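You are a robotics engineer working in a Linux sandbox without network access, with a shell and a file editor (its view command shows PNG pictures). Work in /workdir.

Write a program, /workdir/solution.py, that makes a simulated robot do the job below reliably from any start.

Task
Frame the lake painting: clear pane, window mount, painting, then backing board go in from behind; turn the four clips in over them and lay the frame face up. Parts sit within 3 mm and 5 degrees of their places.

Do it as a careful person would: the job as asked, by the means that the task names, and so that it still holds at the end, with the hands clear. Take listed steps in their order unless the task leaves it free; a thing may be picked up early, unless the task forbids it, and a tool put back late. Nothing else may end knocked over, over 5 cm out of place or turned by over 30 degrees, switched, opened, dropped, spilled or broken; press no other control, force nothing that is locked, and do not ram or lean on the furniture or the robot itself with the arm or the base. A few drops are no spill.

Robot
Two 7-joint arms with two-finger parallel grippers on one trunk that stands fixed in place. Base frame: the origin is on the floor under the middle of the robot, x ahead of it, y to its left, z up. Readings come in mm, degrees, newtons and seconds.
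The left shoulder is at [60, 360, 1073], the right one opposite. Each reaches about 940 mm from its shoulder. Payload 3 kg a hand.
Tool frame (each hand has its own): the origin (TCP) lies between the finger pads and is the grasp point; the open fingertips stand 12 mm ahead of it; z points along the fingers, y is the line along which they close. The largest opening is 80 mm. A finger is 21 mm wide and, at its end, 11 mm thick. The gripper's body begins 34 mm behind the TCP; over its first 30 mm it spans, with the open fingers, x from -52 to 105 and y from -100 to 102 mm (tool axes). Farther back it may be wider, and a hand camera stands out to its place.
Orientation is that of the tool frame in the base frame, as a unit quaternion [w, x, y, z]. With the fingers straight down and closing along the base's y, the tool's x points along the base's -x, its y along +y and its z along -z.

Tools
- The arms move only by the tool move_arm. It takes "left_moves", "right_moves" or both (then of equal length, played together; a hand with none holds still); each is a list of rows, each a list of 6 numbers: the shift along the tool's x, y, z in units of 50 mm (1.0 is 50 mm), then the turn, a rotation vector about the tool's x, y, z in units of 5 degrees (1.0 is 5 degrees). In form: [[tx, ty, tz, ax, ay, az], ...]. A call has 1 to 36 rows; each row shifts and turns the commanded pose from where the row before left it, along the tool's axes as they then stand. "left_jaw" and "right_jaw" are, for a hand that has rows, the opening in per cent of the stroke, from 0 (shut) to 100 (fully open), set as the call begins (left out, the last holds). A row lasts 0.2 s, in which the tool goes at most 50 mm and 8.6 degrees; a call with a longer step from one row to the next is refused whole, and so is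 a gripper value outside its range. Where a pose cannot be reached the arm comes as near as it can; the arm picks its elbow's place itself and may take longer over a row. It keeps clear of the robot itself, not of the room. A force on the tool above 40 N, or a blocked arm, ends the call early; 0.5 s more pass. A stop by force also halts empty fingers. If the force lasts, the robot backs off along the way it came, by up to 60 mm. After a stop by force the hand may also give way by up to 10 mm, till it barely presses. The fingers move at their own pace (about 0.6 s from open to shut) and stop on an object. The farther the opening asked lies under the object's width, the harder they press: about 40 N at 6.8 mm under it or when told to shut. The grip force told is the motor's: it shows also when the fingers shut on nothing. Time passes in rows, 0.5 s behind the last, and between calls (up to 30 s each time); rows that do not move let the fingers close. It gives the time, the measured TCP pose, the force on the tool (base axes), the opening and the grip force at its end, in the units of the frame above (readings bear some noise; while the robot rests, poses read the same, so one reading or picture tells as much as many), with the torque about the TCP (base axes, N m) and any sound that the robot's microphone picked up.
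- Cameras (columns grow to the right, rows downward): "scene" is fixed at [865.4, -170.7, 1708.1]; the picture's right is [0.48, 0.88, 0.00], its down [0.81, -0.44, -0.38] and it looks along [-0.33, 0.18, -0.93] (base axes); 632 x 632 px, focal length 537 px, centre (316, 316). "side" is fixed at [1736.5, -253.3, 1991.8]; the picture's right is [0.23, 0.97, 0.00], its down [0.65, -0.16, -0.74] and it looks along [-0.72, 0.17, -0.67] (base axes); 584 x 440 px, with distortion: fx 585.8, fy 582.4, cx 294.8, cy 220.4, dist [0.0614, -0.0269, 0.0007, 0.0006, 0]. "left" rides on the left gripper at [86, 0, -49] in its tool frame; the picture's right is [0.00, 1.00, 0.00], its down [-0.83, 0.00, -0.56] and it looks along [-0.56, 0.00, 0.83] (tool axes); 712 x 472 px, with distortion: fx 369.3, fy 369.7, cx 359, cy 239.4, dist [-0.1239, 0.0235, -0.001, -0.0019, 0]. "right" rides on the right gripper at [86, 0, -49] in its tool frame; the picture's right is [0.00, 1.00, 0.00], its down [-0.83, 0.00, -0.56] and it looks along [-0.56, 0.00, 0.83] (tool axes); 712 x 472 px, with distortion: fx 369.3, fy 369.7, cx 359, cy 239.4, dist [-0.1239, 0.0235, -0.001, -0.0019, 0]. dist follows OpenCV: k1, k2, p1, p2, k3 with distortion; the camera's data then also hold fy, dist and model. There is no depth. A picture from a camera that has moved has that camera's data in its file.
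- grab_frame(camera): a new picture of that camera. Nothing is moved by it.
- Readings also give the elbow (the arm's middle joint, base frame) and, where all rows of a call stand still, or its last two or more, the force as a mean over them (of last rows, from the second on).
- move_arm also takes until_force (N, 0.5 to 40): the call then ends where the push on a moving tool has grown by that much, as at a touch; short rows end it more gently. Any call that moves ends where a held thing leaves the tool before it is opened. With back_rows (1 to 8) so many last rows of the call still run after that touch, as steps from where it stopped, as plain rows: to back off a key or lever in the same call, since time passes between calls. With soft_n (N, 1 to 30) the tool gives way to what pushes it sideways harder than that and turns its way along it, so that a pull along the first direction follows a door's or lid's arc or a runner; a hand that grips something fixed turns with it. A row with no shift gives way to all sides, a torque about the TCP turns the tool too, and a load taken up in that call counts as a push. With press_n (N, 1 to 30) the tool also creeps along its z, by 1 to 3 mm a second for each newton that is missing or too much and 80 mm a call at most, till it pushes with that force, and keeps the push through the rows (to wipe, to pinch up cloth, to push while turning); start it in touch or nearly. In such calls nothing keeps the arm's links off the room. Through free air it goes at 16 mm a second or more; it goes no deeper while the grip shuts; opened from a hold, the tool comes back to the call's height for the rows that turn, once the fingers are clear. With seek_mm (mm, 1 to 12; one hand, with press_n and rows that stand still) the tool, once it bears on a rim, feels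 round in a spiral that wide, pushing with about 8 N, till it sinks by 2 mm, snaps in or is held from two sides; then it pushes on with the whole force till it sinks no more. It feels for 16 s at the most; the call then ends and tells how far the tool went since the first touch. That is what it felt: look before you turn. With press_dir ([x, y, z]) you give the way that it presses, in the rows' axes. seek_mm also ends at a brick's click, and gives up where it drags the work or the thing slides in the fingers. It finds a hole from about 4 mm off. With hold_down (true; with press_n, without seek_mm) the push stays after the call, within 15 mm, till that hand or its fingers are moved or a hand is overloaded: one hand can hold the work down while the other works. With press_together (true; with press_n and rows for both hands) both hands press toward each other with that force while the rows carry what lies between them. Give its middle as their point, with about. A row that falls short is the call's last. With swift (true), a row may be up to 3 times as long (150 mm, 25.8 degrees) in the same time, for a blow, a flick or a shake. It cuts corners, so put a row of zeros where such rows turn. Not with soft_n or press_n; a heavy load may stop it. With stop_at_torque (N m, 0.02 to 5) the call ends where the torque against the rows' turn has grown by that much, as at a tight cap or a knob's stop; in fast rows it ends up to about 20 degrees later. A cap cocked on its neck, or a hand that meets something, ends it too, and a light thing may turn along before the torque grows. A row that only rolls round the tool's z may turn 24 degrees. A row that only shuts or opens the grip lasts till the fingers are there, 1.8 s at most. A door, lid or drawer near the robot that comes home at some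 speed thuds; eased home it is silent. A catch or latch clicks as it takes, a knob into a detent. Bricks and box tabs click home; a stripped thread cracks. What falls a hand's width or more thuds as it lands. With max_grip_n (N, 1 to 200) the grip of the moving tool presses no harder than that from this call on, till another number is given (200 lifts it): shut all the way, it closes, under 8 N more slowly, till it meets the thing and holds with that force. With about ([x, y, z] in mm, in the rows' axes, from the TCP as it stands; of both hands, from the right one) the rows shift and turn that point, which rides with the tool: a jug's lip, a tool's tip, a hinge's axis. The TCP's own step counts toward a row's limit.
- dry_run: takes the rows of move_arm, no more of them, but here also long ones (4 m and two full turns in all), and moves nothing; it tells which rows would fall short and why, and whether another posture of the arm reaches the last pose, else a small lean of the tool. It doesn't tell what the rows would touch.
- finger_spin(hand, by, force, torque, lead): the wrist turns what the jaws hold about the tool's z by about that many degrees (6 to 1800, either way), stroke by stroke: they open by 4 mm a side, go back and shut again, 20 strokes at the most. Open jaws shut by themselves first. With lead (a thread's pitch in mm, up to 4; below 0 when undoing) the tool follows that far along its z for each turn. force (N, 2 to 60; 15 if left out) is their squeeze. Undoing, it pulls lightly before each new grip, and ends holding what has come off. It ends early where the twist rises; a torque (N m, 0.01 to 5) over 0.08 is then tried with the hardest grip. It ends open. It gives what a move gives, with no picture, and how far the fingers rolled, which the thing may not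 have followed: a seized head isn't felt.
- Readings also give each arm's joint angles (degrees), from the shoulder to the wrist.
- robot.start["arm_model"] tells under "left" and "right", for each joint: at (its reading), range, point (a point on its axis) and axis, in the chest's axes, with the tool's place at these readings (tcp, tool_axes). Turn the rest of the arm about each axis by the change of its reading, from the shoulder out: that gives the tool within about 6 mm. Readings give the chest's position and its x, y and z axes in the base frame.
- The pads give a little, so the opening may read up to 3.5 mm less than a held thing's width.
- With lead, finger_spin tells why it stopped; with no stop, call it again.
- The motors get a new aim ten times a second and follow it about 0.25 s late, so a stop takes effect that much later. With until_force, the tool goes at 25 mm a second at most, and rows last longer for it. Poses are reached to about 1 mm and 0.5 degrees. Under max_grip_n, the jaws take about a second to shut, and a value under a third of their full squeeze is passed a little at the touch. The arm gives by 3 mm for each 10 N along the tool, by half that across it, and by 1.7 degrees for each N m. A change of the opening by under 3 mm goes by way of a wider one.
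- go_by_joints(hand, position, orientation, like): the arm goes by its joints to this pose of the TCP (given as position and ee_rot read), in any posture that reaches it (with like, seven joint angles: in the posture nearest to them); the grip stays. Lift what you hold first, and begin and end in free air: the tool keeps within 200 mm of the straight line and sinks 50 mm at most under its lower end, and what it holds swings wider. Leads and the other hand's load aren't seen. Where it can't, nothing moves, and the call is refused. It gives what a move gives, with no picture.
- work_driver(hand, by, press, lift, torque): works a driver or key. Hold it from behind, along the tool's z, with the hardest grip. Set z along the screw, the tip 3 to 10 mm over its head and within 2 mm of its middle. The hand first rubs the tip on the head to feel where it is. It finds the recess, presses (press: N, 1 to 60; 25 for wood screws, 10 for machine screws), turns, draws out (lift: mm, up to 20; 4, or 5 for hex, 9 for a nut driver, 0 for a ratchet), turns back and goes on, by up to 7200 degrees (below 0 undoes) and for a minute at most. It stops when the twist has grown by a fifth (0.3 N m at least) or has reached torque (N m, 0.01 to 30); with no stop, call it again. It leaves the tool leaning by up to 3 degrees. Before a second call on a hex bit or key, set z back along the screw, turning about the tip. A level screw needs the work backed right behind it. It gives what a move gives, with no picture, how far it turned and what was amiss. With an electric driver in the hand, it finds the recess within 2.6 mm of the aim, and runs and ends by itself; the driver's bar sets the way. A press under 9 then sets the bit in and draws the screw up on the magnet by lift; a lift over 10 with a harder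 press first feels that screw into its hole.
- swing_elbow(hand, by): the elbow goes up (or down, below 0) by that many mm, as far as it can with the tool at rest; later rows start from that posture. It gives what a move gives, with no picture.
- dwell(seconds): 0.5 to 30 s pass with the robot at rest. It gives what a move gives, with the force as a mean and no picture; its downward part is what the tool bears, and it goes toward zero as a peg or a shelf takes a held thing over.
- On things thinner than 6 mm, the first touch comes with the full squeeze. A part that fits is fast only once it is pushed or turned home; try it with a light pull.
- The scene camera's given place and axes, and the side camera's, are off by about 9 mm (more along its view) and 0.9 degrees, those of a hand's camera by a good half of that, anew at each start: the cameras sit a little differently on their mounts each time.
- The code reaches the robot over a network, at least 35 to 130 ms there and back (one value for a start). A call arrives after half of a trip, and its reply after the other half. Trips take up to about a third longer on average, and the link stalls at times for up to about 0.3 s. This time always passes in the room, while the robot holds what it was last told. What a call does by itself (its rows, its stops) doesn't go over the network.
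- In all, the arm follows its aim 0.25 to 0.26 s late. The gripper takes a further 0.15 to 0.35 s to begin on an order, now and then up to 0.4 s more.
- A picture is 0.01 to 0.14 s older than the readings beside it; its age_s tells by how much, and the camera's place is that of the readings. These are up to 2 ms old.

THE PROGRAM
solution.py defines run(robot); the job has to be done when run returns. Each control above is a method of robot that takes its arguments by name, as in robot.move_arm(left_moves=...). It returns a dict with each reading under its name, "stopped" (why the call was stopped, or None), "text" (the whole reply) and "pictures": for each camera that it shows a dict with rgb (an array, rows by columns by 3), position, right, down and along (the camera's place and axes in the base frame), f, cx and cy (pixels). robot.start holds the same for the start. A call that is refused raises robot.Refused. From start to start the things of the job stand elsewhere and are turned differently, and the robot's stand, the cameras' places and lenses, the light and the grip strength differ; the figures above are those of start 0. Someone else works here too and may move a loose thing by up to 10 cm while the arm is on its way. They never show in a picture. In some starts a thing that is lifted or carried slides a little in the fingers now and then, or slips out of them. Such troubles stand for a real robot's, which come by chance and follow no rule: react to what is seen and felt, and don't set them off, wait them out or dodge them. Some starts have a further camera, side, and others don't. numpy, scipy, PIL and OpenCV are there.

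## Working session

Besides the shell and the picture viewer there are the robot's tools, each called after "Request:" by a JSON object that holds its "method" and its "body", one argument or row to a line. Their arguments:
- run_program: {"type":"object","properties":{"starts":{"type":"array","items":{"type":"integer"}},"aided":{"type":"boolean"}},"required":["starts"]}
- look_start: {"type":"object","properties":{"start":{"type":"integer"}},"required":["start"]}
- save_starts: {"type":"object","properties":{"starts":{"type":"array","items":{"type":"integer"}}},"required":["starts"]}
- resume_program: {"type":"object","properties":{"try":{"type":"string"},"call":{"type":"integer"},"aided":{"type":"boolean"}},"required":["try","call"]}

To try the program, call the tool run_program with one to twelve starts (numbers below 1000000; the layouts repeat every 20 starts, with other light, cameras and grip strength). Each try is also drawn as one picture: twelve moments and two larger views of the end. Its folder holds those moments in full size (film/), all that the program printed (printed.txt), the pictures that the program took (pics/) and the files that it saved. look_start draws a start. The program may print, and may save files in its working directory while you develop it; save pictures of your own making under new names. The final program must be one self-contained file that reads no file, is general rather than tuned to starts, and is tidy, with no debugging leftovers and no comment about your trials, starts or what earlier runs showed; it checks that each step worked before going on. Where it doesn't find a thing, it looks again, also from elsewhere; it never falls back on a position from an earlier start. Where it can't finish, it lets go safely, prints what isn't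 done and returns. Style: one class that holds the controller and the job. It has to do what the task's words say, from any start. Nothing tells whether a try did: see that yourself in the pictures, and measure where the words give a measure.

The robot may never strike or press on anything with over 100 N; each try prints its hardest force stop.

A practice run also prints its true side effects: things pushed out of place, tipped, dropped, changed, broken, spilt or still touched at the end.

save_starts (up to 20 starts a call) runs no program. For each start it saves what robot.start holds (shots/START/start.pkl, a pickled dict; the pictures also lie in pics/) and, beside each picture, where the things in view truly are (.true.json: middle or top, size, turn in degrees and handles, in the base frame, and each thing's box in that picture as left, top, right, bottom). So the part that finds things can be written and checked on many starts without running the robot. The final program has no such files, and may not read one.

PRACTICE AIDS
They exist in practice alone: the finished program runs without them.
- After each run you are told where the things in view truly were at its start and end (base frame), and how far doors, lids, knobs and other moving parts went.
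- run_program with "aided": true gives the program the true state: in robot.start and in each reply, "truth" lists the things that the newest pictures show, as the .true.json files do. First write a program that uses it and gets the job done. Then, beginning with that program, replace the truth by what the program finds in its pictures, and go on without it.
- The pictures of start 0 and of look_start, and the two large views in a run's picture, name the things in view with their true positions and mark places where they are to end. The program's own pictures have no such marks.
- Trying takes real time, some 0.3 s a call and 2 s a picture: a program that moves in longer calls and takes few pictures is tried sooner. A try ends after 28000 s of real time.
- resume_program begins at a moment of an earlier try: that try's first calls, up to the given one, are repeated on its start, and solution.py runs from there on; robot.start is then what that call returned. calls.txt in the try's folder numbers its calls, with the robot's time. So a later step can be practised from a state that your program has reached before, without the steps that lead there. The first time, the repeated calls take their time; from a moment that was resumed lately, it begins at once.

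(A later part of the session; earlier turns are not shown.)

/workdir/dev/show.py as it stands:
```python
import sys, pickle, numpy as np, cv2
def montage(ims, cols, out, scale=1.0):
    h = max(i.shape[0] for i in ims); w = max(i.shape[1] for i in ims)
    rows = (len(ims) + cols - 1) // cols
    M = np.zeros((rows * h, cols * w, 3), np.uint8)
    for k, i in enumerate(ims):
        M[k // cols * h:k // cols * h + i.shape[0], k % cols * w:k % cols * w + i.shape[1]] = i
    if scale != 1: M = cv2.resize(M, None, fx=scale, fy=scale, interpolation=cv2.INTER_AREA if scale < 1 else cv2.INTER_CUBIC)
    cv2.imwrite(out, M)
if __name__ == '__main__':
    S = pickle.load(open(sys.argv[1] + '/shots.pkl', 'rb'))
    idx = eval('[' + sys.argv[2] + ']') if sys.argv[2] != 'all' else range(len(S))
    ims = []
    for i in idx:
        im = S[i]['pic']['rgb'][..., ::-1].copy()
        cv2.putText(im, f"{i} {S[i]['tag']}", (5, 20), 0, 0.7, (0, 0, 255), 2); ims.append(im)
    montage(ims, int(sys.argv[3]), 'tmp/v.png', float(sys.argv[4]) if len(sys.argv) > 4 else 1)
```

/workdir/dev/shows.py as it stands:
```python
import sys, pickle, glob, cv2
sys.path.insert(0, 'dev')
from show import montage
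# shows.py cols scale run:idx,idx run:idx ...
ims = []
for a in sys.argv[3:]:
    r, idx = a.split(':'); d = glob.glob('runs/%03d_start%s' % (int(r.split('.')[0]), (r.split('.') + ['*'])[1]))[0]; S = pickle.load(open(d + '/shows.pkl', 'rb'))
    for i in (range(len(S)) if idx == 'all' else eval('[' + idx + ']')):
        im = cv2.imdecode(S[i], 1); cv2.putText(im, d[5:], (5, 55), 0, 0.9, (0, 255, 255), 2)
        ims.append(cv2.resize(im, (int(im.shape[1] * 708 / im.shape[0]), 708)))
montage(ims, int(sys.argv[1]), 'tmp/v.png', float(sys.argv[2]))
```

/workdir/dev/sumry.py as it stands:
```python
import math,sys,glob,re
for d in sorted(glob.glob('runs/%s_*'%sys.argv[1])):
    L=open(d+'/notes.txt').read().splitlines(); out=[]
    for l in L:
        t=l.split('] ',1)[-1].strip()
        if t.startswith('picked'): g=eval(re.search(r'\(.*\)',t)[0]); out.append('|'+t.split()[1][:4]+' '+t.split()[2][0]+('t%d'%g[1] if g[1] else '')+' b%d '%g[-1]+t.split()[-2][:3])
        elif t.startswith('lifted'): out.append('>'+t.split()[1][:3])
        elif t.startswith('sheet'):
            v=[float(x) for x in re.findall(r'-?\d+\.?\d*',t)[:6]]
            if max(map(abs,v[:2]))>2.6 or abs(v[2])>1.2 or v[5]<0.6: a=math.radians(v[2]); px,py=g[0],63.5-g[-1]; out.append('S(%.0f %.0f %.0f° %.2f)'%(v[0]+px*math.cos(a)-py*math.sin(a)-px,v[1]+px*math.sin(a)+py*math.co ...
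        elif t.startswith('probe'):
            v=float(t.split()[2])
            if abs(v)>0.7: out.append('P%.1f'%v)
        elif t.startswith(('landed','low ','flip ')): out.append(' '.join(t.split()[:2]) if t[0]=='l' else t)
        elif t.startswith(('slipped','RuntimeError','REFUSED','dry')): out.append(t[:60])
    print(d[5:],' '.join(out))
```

```bash
cd /workdir; python3 dev/sumry.py 020; grep -v "reach" runs/020_start52/notes.txt | sed -n '/picked/,$p' | cut -c1-170 | head -24; grep -v "reach\| clip \| fin " runs/020_start43/notes.txt | sed -n '/edge/,$p' | cut -c1-170 | head -60
```

```text
020_start43 |clea p b17 1.2 >1.2 |wind m b17 1.3 >1.3 |pain l b17 0.9 >0.9 |back b b25 2.3 >2.3 flip left (-20, 180, 40, -180, 140) 29.98 slipped frame REFUSED go_by_joints it found no way there; nothing moved RuntimeError: no hand can draw the frame to the table's edge
020_start44 |clea p b17 1.5 >1.5 |wind m b17 1.7 >1.7 |pain l b25 1.4 >1.4 P5.6 P5.5 P5.0 P5.0 RuntimeError: no hand can take the backing board to the fram
020_start51 |clea p b17 1.6 >1.6 |wind m b17 1.4 >1.4 |pain l b17 1.6 >1.6 |back b b17 3.0 >3.0 flip left (-20, 180, 22, -180, 140) 27.13 landed 1.33 low 22.90
020_start52 |clea p b17 1.1 >1.1 S(2 -25 30° 0.93) RuntimeError: the left hand did not get where it was sent (N
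020_start53 |clea p b17 1.7 >1.7 |wind m b17 1.5 >1.5 |pain l b17 1.4 >1.4 |back b b17 2.5 >2.5 flip left (-20, 0, 30, 180, 140) 28.16 landed 6.13 low 21.90
020_start54 |clea p b17 1.2 >1.2 |wind m b17 1.3 >1.3 |pain l b17 1.4 >1.4 |back b b25 2.3 >2.3 flip left (-20, 180, 22, -180, 140) 27.58 landed 1.73 low 21.90
020_start55 |clea p b17 1.2 >1.2 |wind m b17 1.3 >1.3 |pain l b17 1.6 >1.6 |back b b25 2.6 >2.6 flip left (-20, 180, 22, -180, 140) 28.03 landed 2.03 low 22.00
020_start56 |clea p b17 1.3 >1.3 |wind m b17 1.5 >1.5 |pain l b25 1.6 >1.6 |back b b25 2.8 >2.8 flip right (20, 0, 30, 180, 140) 27.50 landed 4.93 low 23.20
020_start57 |clea p b17 1.7 >1.7 |wind m b17 1.3 >1.3 |pain l b17 1.3 >1.3 |back b b25 2.5 >2.5 flip left (-20, 180, 22, -180, 140) 26.67 landed 1.93 low 21.80
020_start58 |clea p b17 1.5 >1.5 |wind m b17 1.3 >1.3 |pain l b17 1.2 >1.2 |back b b25 2.2 >2.2 flip left (-20, 180, 40, -180, 140) 28.41 landed 11.33 low 10.70
020_start59 |clea p b17 1.3 >1.3 |wind m b17 1.3 >1.2 |pain l b17 1.4 >1.4 |back b b25 2.4 >2.4 flip left (20, 180, 22, -180, 140) 26.26 landed 0.43 low 22.50
020_start61 |clea p b17 1.1 >1.1 |wind m b17 1.3 >1.3 P7.5 P7.8 |pain l b25 1.3 >1.3 |back b b25 2.5 >2.5 flip right (20, 0, 22, -180, 140) 29.02 landed 2.63 low 21.90
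[88 t=126] picked clear pane left (34, 0, 180, 17.0) 1.10 40.50
[89 t=128] lifted 1.10
[93 t=140] observe [130  20 380] 0.48 0.00
[95 t=141] sheet [ 29.55 -35.62] 29.65 0.73 25 0.93 #18
[95 t=141] frame right [825.68 -72.06 777.94] -46.51 23 0.88 #19
[96 t=144] Traceback (most recent call last):
  File "solution.py", line 1270, in run
    self.insert(name)
    ~~~~~~~~~~~^^^^^^
  File "solution.py", line 1019, in insert
    and self.set_foot(hand, hold, name)):
        ~~~~~~~~~~~~~^^^^^^^^^^^^^^^^^^
  File "solution.py", line 961, in set_foot
    if not self.carry(hand, self.leaning(REBATE[1] - 11, FRAME_HEIGHT + 7) @ hold, step=10):
           ~~~~~~~~~~^^^^^^^^^^^^^^^^^^^^^^^^^^^^^^^^^^^^^^^^^^^^^^^^^^^^^^^^^^^^^^^^^^^^^^
  File "solution.py", line 183, in carry
    self.go(hand, *way, **options)
    ~~~~~~~^^^^^^^^^^^^^^^^^^^^^^^
  File "solution.py", line 175, in go
    raise RuntimeError(f"the {hand} hand did not get where it was sent ({self.readings['stopped']})")
RuntimeError: the left hand did not get where it was sent (None)

[97]    stop move_arm: stopped in row 3 (left hand): the force on the tool changed by as much as was asked; the commanded pose now li
[336 t=524] edge 0.5988381 -155.28 -44.75 #42
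[339 t=528] frame left [580.75 -61.54 777.2 ] -39.24 51 0.98 #43
[339 t=528] blue 0.00 1.00
[342 t=530] frame left [580.71 -61.5  777.08] -39.24 52 1.00 #44
[365 t=558] frame left [ 516.45 -139.92  777.16] -39.48 42 0.88 #45
[365 t=558] blue 0.00 1.00
[372 t=576] flip left (-20, 180, 40, -180, 140) 29.98
[375 t=579] check (np.float64(3.010670479401362), np.float64(0.13521775339983264)) 0.93 #46
[378 t=588] frame gripped 17.50 43.10 [0.5, -0.1, -0.8]
[380]    stop move_arm: stopped in row 25 (left hand): the held thing left the tool; the commanded pose is now the measured one
[380 t=596] slipped frame
[391 t=607] frame left [512.57 -24.05 796.02] -124.20 30 0.91 #47
[394 t=609] frame left [511.59 -22.87 786.44] -124.45 31 0.57 #48
[398 t=614] frame scene [500.49 -16.21 796.87] -124.66 30 0.56 #49
[403 t=621] frame left [512.71 -24.47 791.72] -124.49 36 0.67 #50
[406 t=624] frame left [511.49 -23.41 785.2 ] -124.46 33 0.61 #51
[406 t=624] blue 0.00 1.00
[409 t=627] frame left [510.59 -23.13 785.86] -124.40 31 0.60 #52
[413 t=633] frame scene [500.36 -16.45 797.43] -124.67 29 0.54 #53
[418 t=640] frame left [512.63 -24.7  791.99] -124.52 36 0.67 #54
[421 t=644] frame left [511.06 -23.36 785.74] -124.43 32 0.59 #55
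[424 t=648] frame scene [500.46 -16.24 796.76] -124.67 30 0.56 #56
[427 t=652] frame left [512.48 -24.67 792.36] -124.46 36 0.67 #57
[430 t=655] frame left [511.84 -23.04 785.16] -124.44 32 0.59 #58
[433 t=658] frame scene [500.23 -16.61 797.29] -124.67 31 0.57 #59
[436 t=662] frame left [512.59 -24.69 792.04] -124.53 37 0.69 #60
[439 t=666] frame left [512.24 -23.09 785.25] -124.46 35 0.65 #61
[446]    stop move_arm: stopped in row 5 (right hand): the force on the tool changed by as much as was asked; the commanded pose now l
[452 t=685] frame right [483.8  100.27 795.06] 141.99 16 0.42 #62
[456 t=691] frame scene [508.51 -20.73 784.35] -125.10 52 0.96 #63
[460 t=696] frame right [520.33 -31.54 778.64] -124.82 53 0.98 #64
[460 t=696] blue 0.00 1.00
[463 t=698] frame right [520.21 -31.58 778.38] -124.84 53 0.98 #65
[479 t=723] frame right [391.96  43.35 778.69] -134.07 38 0.73 #66
[479 t=723] blue 0.00 1.00
[482 t=726] frame right [391.93  43.28 778.65] -134.10 39 0.75 #67
[496] REFUSED go_by_joints it found no way there; nothing moved
[500 t=754] frame right [303.83 133.26 778.77] -132.82 44 0.83 #68
[500 t=754] blue 0.00 0.10
[503 t=756] frame right [303.71 133.18 778.97] -132.83 45 0.83 #69
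[505 t=761] Traceback (most recent call last):
  File "solution.py", line 1272, in run
    self.turn_over()
    ~~~~~~~~~~~~~~^^
  File "solution.py", line 1247, in turn_over
    hand = self.flip() if abs(self.overhang() - OVERHANG) < 5 else self.pull_to_edge(hand)
                                                                   ~~~~~~~~~~~~~~~~~^^^^^^
  File "solution.py", line 1139, in pull_to_edge
    raise RuntimeError("no hand can draw the frame to the table's edge")
RuntimeError: no hand can draw the frame to the table's edge
```

View /workdir/runs/020_start43/film.png

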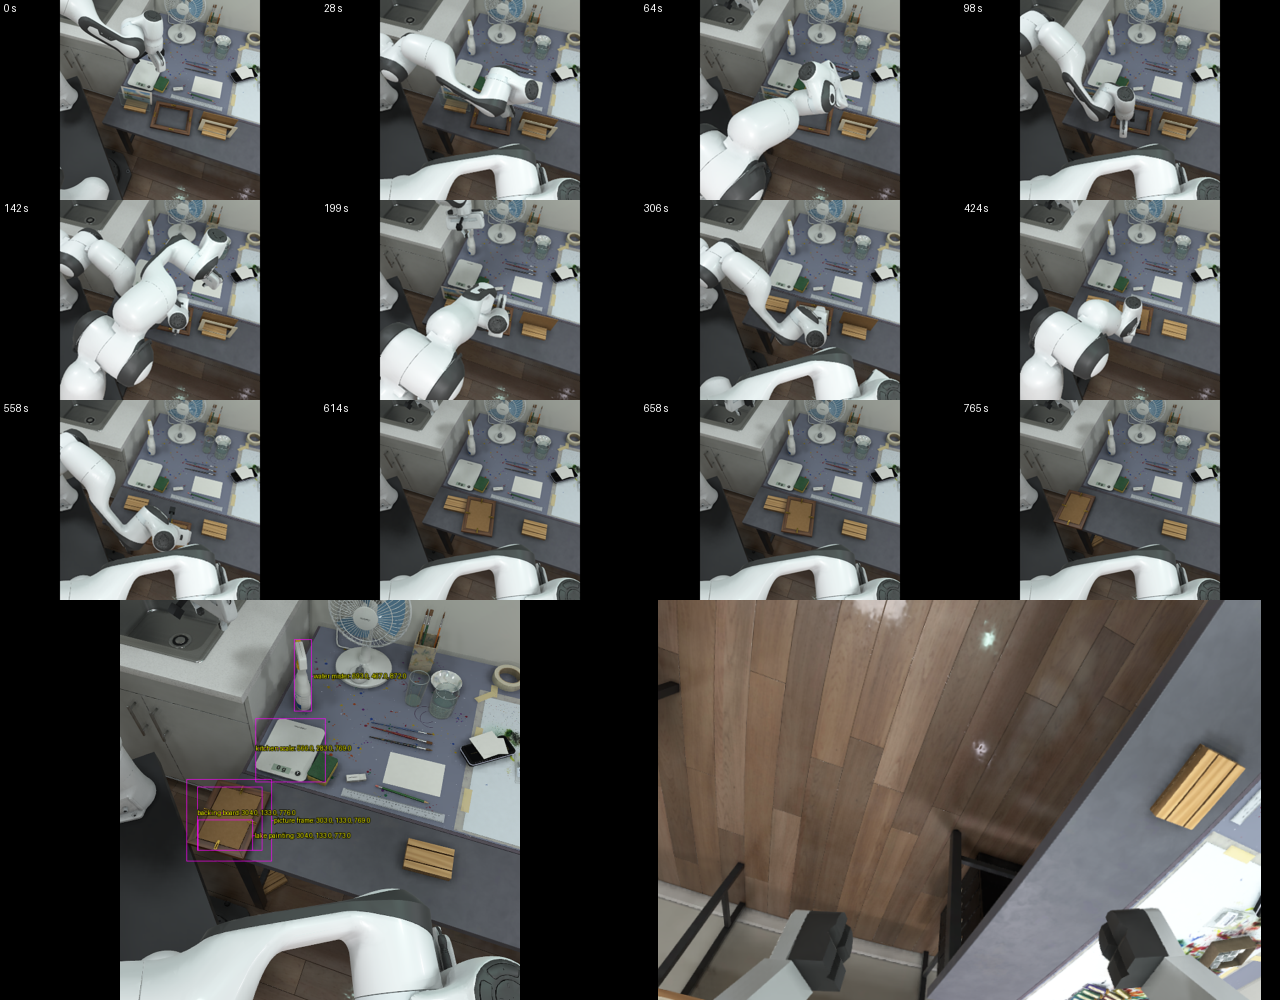

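```bash
cd /workdir && for s in 43 44 51 52 53 54 55 56 57 58 59 61; do echo -n "$s: "; grep "] sheet\|] observe" runs/020_start$s/notes.txt | sed 's/.*\] sheet/ /; s/.*\] observe/|/; s/#.*//' | awk '{printf "%s", $0}' | tr -s ' ' | cut -c1-420; echo; done; grep -v "reach\|stop move" runs/020_start44/notes.txt | sed -n '/picked painting/,$p' | cut -c1-150 | head -24;  grep -v "reach\|stop move" runs/020_start61/notes.txt | sed -n '/picked window/,/picked paint/p' | cut -c1-150; python3 dev/shows.py 2 0.7 20.52:17,18 20.44:26,28
```

```text
43: | [130 130 330] 0.20 0.00 [0.28 0.84] -0.10 0.99 32 1.00 [-0.12 -0.02] 0.07 1.00 31 1.00 | [ 0 130 255] 0.00 0.00 [-1.77 -0.52] -0.19 0.98 35 1.00 [0.09 0.21] -0.01 1.00 38 1.00 | [130 130 330] 0.20 0.00 [-0. -0.44] -0.14 0.96 33 0.97 [ 0.08 -0.74] 0.18 0.69 23 0.70 | [ 0 180 230] 0.00 0.00 [-0.92 -0.6 ] 0.13 0.87 31 0.89 [ 0.1 -0.21] 0.03 0.94 36 0.95 

44: | [130 20 380] 0.48 0.00 [-1.36 0.1 ] -0.06 0.99 24 1.00 [-0.12 -0.18] -0.19 1.00 14 1.00 | [-60 130 255] 0.00 0.00 [-0.33 -0.93] 0.01 0.99 34 1.00 [ 0.07 -0.24] 0.01 1.00 36 1.00 | [200 20 380] 0.18 0.00 [-1.01 0.21] 0.10 0.79 25 0.81 [0.45 1.03] 0.07 0.92 27 0.93 

51: | [ 0 130 330] 0.18 0.00 [0.46 0.41] 0.06 0.96 33 0.97 [-0.04 0.08] -0.12 0.96 30 0.97 | [ 0 130 255] 0.00 0.00 [-0.71 -1.26] -0.05 0.99 34 1.00 [-0.08 0.02] -0.02 1.00 39 1.00 | [ 60 60 340] 0.20 0.00 [ 0.26 -0.13] 0.09 0.94 32 0.94 [-0.08 -0. ] -0.15 0.97 32 0.97 | [ 0 130 255] 0.00 0.00 [-1.76 -0.58] -0.08 0.98 34 1.00 [ 0.09 -0.41] -0.02 1.00 39 1.00 

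52: | [130 20 380] 0.48 0.00 [ 29.55 -35.62] 29.65 0.73 25 0.93 

53: | [130 130 330] 0.20 0.00 [0.12 0.29] 0.17 1.00 31 1.00 [ 0.27 -0.03] -0.18 1.00 31 1.00 | [ 0 130 255] 0.00 0.00 [-0.83 0.23] 0.08 0.99 35 1.00 [-0.04 0.23] 0.04 0.97 35 0.97 | [ 60 60 340] 0.20 0.00 [ 0.68 -0.11] 0.15 0.93 31 0.94 [0.07 0.11] -0.11 0.97 32 0.97 | [ 0 130 255] 0.00 0.00 [-0.1 0.2] -0.18 0.99 35 1.00 [ 0.21 -0.95] 0.12 0.96 36 0.97 

54: | [200 60 340] 0.32 0.00 [-0.42 0.54] 0.44 0.99 26 1.00 [ 0.19 -0.5 ] 0.15 0.99 23 1.00 | [ 0 130 255] 0.00 0.00 [-0.49 -0.21] 0.07 0.99 36 1.00 [0.06 0.05] 0.04 1.00 37 1.00 | [200 60 340] 0.32 0.00 [-0.07 1.37] -0.08 0.95 27 0.96 [ 0.43 -0.36] 0.00 0.95 24 0.96 | [ 0 180 230] 0.00 0.00 [-1.38 0.22] 0.06 0.99 35 1.00 [-0.01 -0.28] 0.07 1.00 38 1.00 

55: | [200 130 255] 0.00 0.00 [-0.4 -0.19] -0.18 0.99 36 1.00 [-0.09 -0.16] 0.06 1.00 30 1.00 | [ 0 130 255] 0.00 0.00 [-1.47 -0.85] -0.57 0.98 35 1.00 [0.27 0.1 ] 0.16 1.00 39 1.00 | [200 130 255] 0.00 0.00 [ 0.37 -0.11] 0.31 0.97 37 0.97 [-0.01 0.57] -0.36 0.99 31 1.00 | [-60 180 230] 0.00 0.00 [-0.36 -1.37] 0.25 0.99 36 1.00 [-0.48 -0.91] 0.01 0.99 39 1.00 

56: | [ 0 130 255] 0.00 0.00 [-0.79 0.83] -0.60 0.99 32 1.00 [-0.11 -0.03] 0.06 1.00 37 1.00 | [ 0 130 255] 0.00 0.00 [ 0.87 -1.89] -0.21 0.98 34 1.00 [0.12 0.02] 0.07 1.00 39 1.00 | [ 60 180 230] 0.00 0.00 [-0.33 -0.01] -0.11 0.99 33 1.00 [0.29 0.09] 0.08 0.94 36 0.95 | [ 0 180 230] 0.00 0.00 [ 1.67 -0.79] -0.20 0.98 32 1.00 [-0.2 -0.43] -0.08 0.99 39 1.00 

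57: | [200 80 270] 0.25 0.00 [-0.35 0.15] 0.21 0.91 32 0.91 [ 0.29 -0.1 ] 0.08 1.00 26 1.00 | [ 0 130 255] 0.00 0.00 [ 0.88 -0.67] -0.19 0.99 34 1.00 [-0.08 -0.03] -0.09 1.00 39 1.00 | [200 80 270] 0.25 0.00 [-0.78 0.99] 0.21 0.96 37 0.97 [-0.12 0.07] -0.30 0.93 26 0.93 | [ 0 180 230] 0.00 0.00 [0.91 0.14] -0.12 0.99 34 1.00 [-0.12 -0.51] 0.02 0.99 38 1.00 

58: | [130 130 330] 0.20 0.00 [-0.35 0.59] -0.12 0.99 32 1.00 [ 0.12 -0.17] 0.03 1.00 31 1.00 | [ 0 130 255] 0.00 0.00 [-0.41 -0.88] -0.08 0.99 33 1.00 [-0.07 0.04] -0.01 1.00 39 1.00 | [130 130 330] 0.20 0.00 [0.07 0.98] -0.12 0.99 33 1.00 [-0.01 -0.53] 0.00 0.78 26 0.79 | [-60 180 230] 0.00 0.00 [-0.07 -1.27] -0.40 0.96 32 0.97 [-0.14 -0.58] -0.02 0.99 38 1.00 

59: | [200 130 255] 0.00 0.00 [-0.04 0.2 ] 0.16 1.00 33 1.00 [0.21 0.33] 0.09 1.00 28 1.00 | [-60 130 255] 0.00 0.00 [0.78 0.08] 0.07 0.99 35 1.00 [-0.14 -0.04] -0.04 1.00 37 1.00 | [200 130 255] 0.00 0.00 [-1.13 0.86] -0.38 0.96 34 0.97 [0.34 0.56] -0.19 0.99 31 1.00 | [-60 180 230] 0.00 0.00 [1.54 0.49] -0.06 0.98 34 1.00 [-0.06 -0.51] 0.02 0.99 38 1.00 

61: | [200 130 255] 0.00 0.00 [0.13 1.52] -0.00 0.87 32 0.89 [-0.16 -0.24] 0.03 0.96 28 0.97 | [-200 130 255] 0.00 0.00 [0.86 1.2 ] -0.46 0.95 34 0.97 [-0.72 0.48] -0.09 0.99 30 1.00 | [130 130 255] 0.05 0.00 [-0.01 0.81] -0.30 0.99 32 1.00 [-0.36 0.2 ] -0.10 0.97 33 0.97 | [-200 130 255] 0.02 0.00 [-1.33 1.5 ] -0.50 0.88 29 0.91 [-0.12 0.39] 0.05 0.79 27 0.79 [-0.05 -0.11] 0.10 0.85 28 0.85 [-0.07 0.28] 0.03 0.79 27 0.7

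[178 t=290] picked painting left (-34, 0, 180, 25.0) 1.40 25.90
[179 t=292] lifted 1.40
[183 t=306] observe [200  20 380] 0.18 0.00
[186 t=308] sheet [-1.01  0.21] 0.10 0.79 25 0.81 #28
[186 t=308] frame right [713.32  42.65 777.99] -46.83 34 1.00 #29
[189 t=313] sheet [0.45 1.03] 0.07 0.92 27 0.93 #30
[189 t=313] frame right [713.35  42.56 778.12] -46.83 38 1.00 #31
[204 t=341] probe left 5.60 [0.8, -0.5, 0.7]
[210 t=349] probe left 5.50 [-0.1, 1.0, 0.7]
[216 t=358] frame left [721.48  48.99 777.45] -47.07 54 1.00 #32
[220 t=365] probe left 5.00 [0.2, -0.3, -0.3]
[226 t=374] probe left 5.00 [-0.3, 0.0, -0.2]
[232 t=383] frame left [721.59  49.   777.51] -47.04 54 1.00 #33
[232 t=383] nudge 0.00 8
[244 t=401] frame left [721.31  49.49 777.51] -47.14 54 1.00 #34
[248 t=408] probe left -0.10 [0.1, -0.4, 0.7]
[254 t=417] probe left -0.40 [1.0, 1.1, -0.7]
[257 t=424] Traceback (most recent call last):
  File "solution.py", line 1270, in run
    self.insert(name)
    ~~~~~~~~~~~^^^^^^
  File "solution.py", line 1009, in insert
    hand, grip, carry, hold = self.pick(name)
                              ~~~~~~~~~^^^^^^
[137 t=208] picked window mount right (-34, 0, 0, 17.0) 1.30 44.00
[138 t=210] lifted 1.30
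[142 t=224] observe [-200  130  255] 0.00 0.00
[145 t=226] sheet [0.86 1.2 ] -0.46 0.95 34 0.97 #23
[145 t=226] frame left [781.34   2.2  777.55] -92.37 34 0.94 #24
[148 t=230] sheet [-0.72  0.48] -0.09 0.99 30 1.00 #25
[148 t=230] frame left [781.51   2.18 777.71] -92.37 31 0.94 #26
[168 t=262] probe right 7.46 [0.3, 1.0, 0.9]
[174 t=270] probe right 7.80 [0.7, 0.1, -0.2]
[180 t=278] frame right [792.33   0.96 778.67] -92.96 52 1.00 #27
[185 t=288] probe right -0.14 [-0.8, 0.1, 1.0]
[191 t=296] probe right 0.20 [-0.3, 0.9, 0.3]
[201 t=311] stands [0. 0. 0. 0. 0. 0. 0. 0. 1. 1. 1. 1. 1. 1. 1. 1. 1.] [0.4 0.4 0.4 0.4 1.  1.  1.  1.  1.  1.  1.  1.  1.  1.  1.  1.  1. ] #28
[205 t=317] picked painting left (-34, 0, 180, 25.0) 1.30 44.30
```

View /workdir/tmp/v.png

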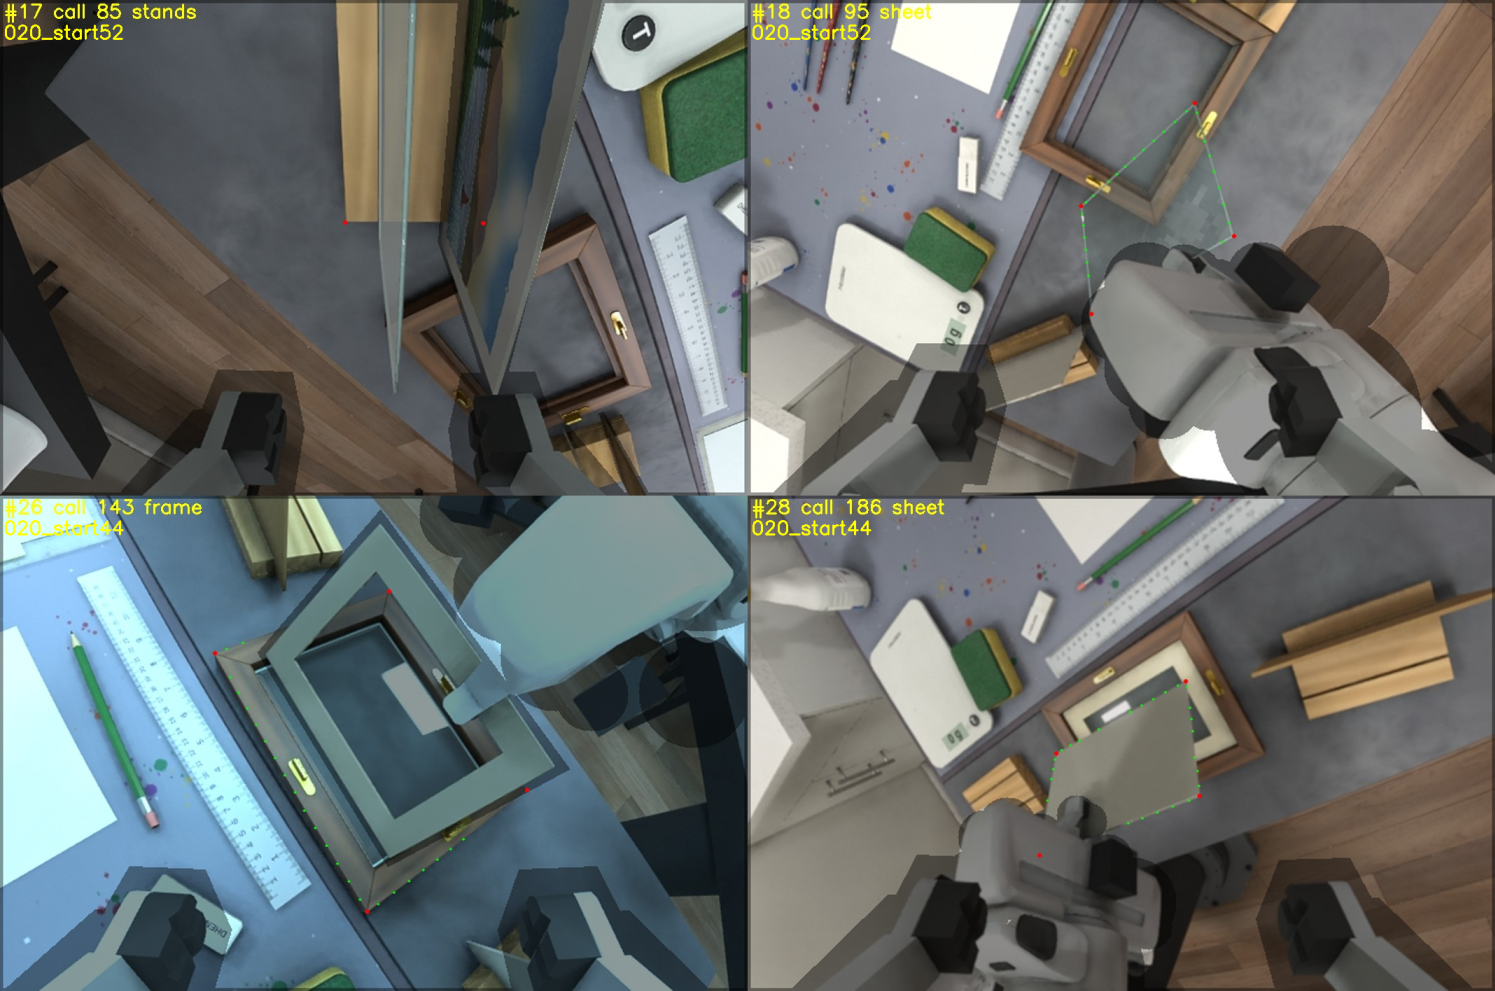

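```bash
cd /workdir && cat tmp/t6.py; python3 tmp/t6.py 20.44 189 199 left '(713.35,42.56,-46.83)' | cut -c1-220; python3 tmp/t6.py 20.61 148 160 right '(781.5,2.18,-92.37)' | cut -c1-220
```

```text
exec(open('dev/off.py').read())
R=rec(sys.argv[1]); a,b=int(sys.argv[2]),int(sys.argv[3]); hand=sys.argv[4]
F=framer(R['start']); ref=shift(*eval(sys.argv[5])[:2],760)@turn('z',eval(sys.argv[5])[2])
for k,(n,kw,o) in enumerate(R['log']):
    if isinstance(o,str): print(k+1,n,'REFUSED',o); continue
    if n not in('grab_frame','dry_run'): F.readings.update(o)
    if a<=k+1<=b and n!='grab_frame' and n!='dry_run':
        T=inverse(ref)@F.tool(hand)
        print(k+1,n,{x:(len(y) if x.endswith('moves') else y) for x,y in kw.items() if x not in('position','orientation','like')},T[:3,3].round(1),'z',T[:3,2],'F',np.array(o[hand+'_contact_force'])@ref[:3,:3],'M',np.array(o[hand+'_torque'])@ref[:3,:3],o[hand+'_finger_gap'],{x:y for x,y in o.items() if 'sound' in x}, (o['stopped'] or '')[:60])
190 move_arm {'left_moves': 2} [-33.9  -4.7 102.3] z [ 0.    0.57 -0.82] F [-0.29  0.13  0.3 ] M [ 0.01  0.01 -0.01] 1.4 {} 
191 move_arm {'left_moves': 4, 'until_force': 2.5} [-32.4  -5.6  96.6] z [-0.    0.57 -0.82] F [0.17 1.21 0.7 ] M [0.01 0.05 0.01] 1.4 {} 
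192 move_arm {'left_moves': 1} [-32.8  -6.   96.1] z [-0.    0.57 -0.82] F [ 0.66 -0.62  1.4 ] M [0.06 0.05 0.01] 1.4 {} 
193 move_arm {'left_moves': 4} [-32.9   6.1  96.4] z [-0.    0.56 -0.83] F [-0.07 -2.12  5.1 ] M [ 0.14 -0.17 -0.04] 1.4 {} 
194 move_arm {'left_moves': 1, 'left_jaw': 10.0} [-33.3   6.2  96.4] z [-0.    0.56 -0.83] F [ 0.21 -0.06 -0.6 ] M [0.01 0.   0.02] 9.0 {} 
195 move_arm {'left_moves': 1, 'left_jaw': 30.0} [-34.2   1.2 115.6] z [-0.01  0.57 -0.82] F [-0.86  0.4  -0.2 ] M [-0.02 -0.02  0.04] 24.1 {} 
196 move_arm {'left_moves': 18} [-34.4 -57.6  43.8] z [-0.    0.57 -0.82] F [0.2  0.36 0.1 ] M [-0.01 -0.01 -0.03] 24.1 {} 
197 move_arm {'left_moves': 6} [-33.1 -64.7  45.9] z [ 0.    0.58 -0.82] F [ 0.48  0.37 -0.6 ] M [ 0.04 -0.01 -0.02] 24.1 {} 
198 move_arm {'left_moves': 2} [-35.  -74.8 104.1] z [ 0.    0.57 -0.82] F [-0.23  0.49 -0.2 ] M [-0.03 -0.02  0.02] 24.1 {} 
199 go_by_joints {'hand': 'right'} [-34.5 -75.  104.1] z [ 0.01  0.57 -0.82] F [ 0.55  0.44 -0.1 ] M [-0.03  0.04  0.  ] 24.1 {} 
149 move_arm {'right_moves': 2} [-34.5 -11.9 106.8] z [ 0.01  0.57 -0.82] F [-0.7  -0.03  0.2 ] M [ 0.02 -0.02 -0.01] 1.3 {} 
150 move_arm {'right_moves': 1} [-34.  -10.1 109.2] z [ 0.01  0.57 -0.82] F [-0.41  0.18 -0.7 ] M [0.01 0.02 0.02] 1.3 {} 
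151 move_arm {'right_moves': 5, 'until_force': 2.5} [-34.5  -9.6 100.7] z [ 0.    0.57 -0.82] F [-0.49 -0.32  0.3 ] M [0.05 0.03 0.02] 1.3 {} stopped in row 5 (right hand): the force on the tool changed
152 move_arm {'right_moves': 1} [-34.   -9.4 100.7] z [ 0.    0.57 -0.82] F [-0.87 -0.64  2.  ] M [0.06 0.05 0.02] 1.3 {} 
153 move_arm {'right_moves': 1} [-33.9  -9.6 100.4] z [ 0.    0.57 -0.82] F [-0.73 -1.63  2.9 ] M [ 0.09 -0.01  0.  ] 1.3 {} 
154 move_arm {'right_moves': 1} [-33.9  -9.7 100.2] z [ 0.    0.57 -0.82] F [-0.04 -1.4   4.5 ] M [ 0.11 -0.03 -0.05] 1.3 {} 
155 move_arm {'right_moves': 1} [-34.  -10.2  99.8] z [ 0.    0.57 -0.82] F [-0.39 -0.22  4.2 ] M [ 0.19 -0.04 -0.03] 1.3 {} 
156 move_arm {'right_moves': 4} [-34.4   1.  100. ] z [ 0.01  0.57 -0.82] F [-0.93 -1.74  6.  ] M [ 0.2   0.05 -0.04] 1.3 {} 
157 move_arm {'right_moves': 1, 'right_jaw': 10.0} [-33.9   1.2 100.1] z [ 0.01  0.57 -0.82] F [0.77 0.83 0.9 ] M [-0.01  0.02  0.02] 8.6 {} 
158 move_arm {'right_moves': 1, 'right_jaw': 30.0} [-33.8  -0.3 111.3] z [-0.    0.57 -0.82] F [ 0.   0.  -1.1] M [ 0.01 -0.02  0.05] 24.5 {} 
159 move_arm {'right_moves': 18} [-33.8 -55.   44.6] z [ 0.    0.57 -0.82] F [ 0.79  0.33 -0.8 ] M [-0.01  0.01  0.  ] 24.5 {} 
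160 move_arm {'right_moves': 7} [-35.4 -64.6  45.9] z [-0.    0.58 -0.82] F [-0.62  0.57  0.2 ] M [0.   0.   0.02] 24.5 {} 
```

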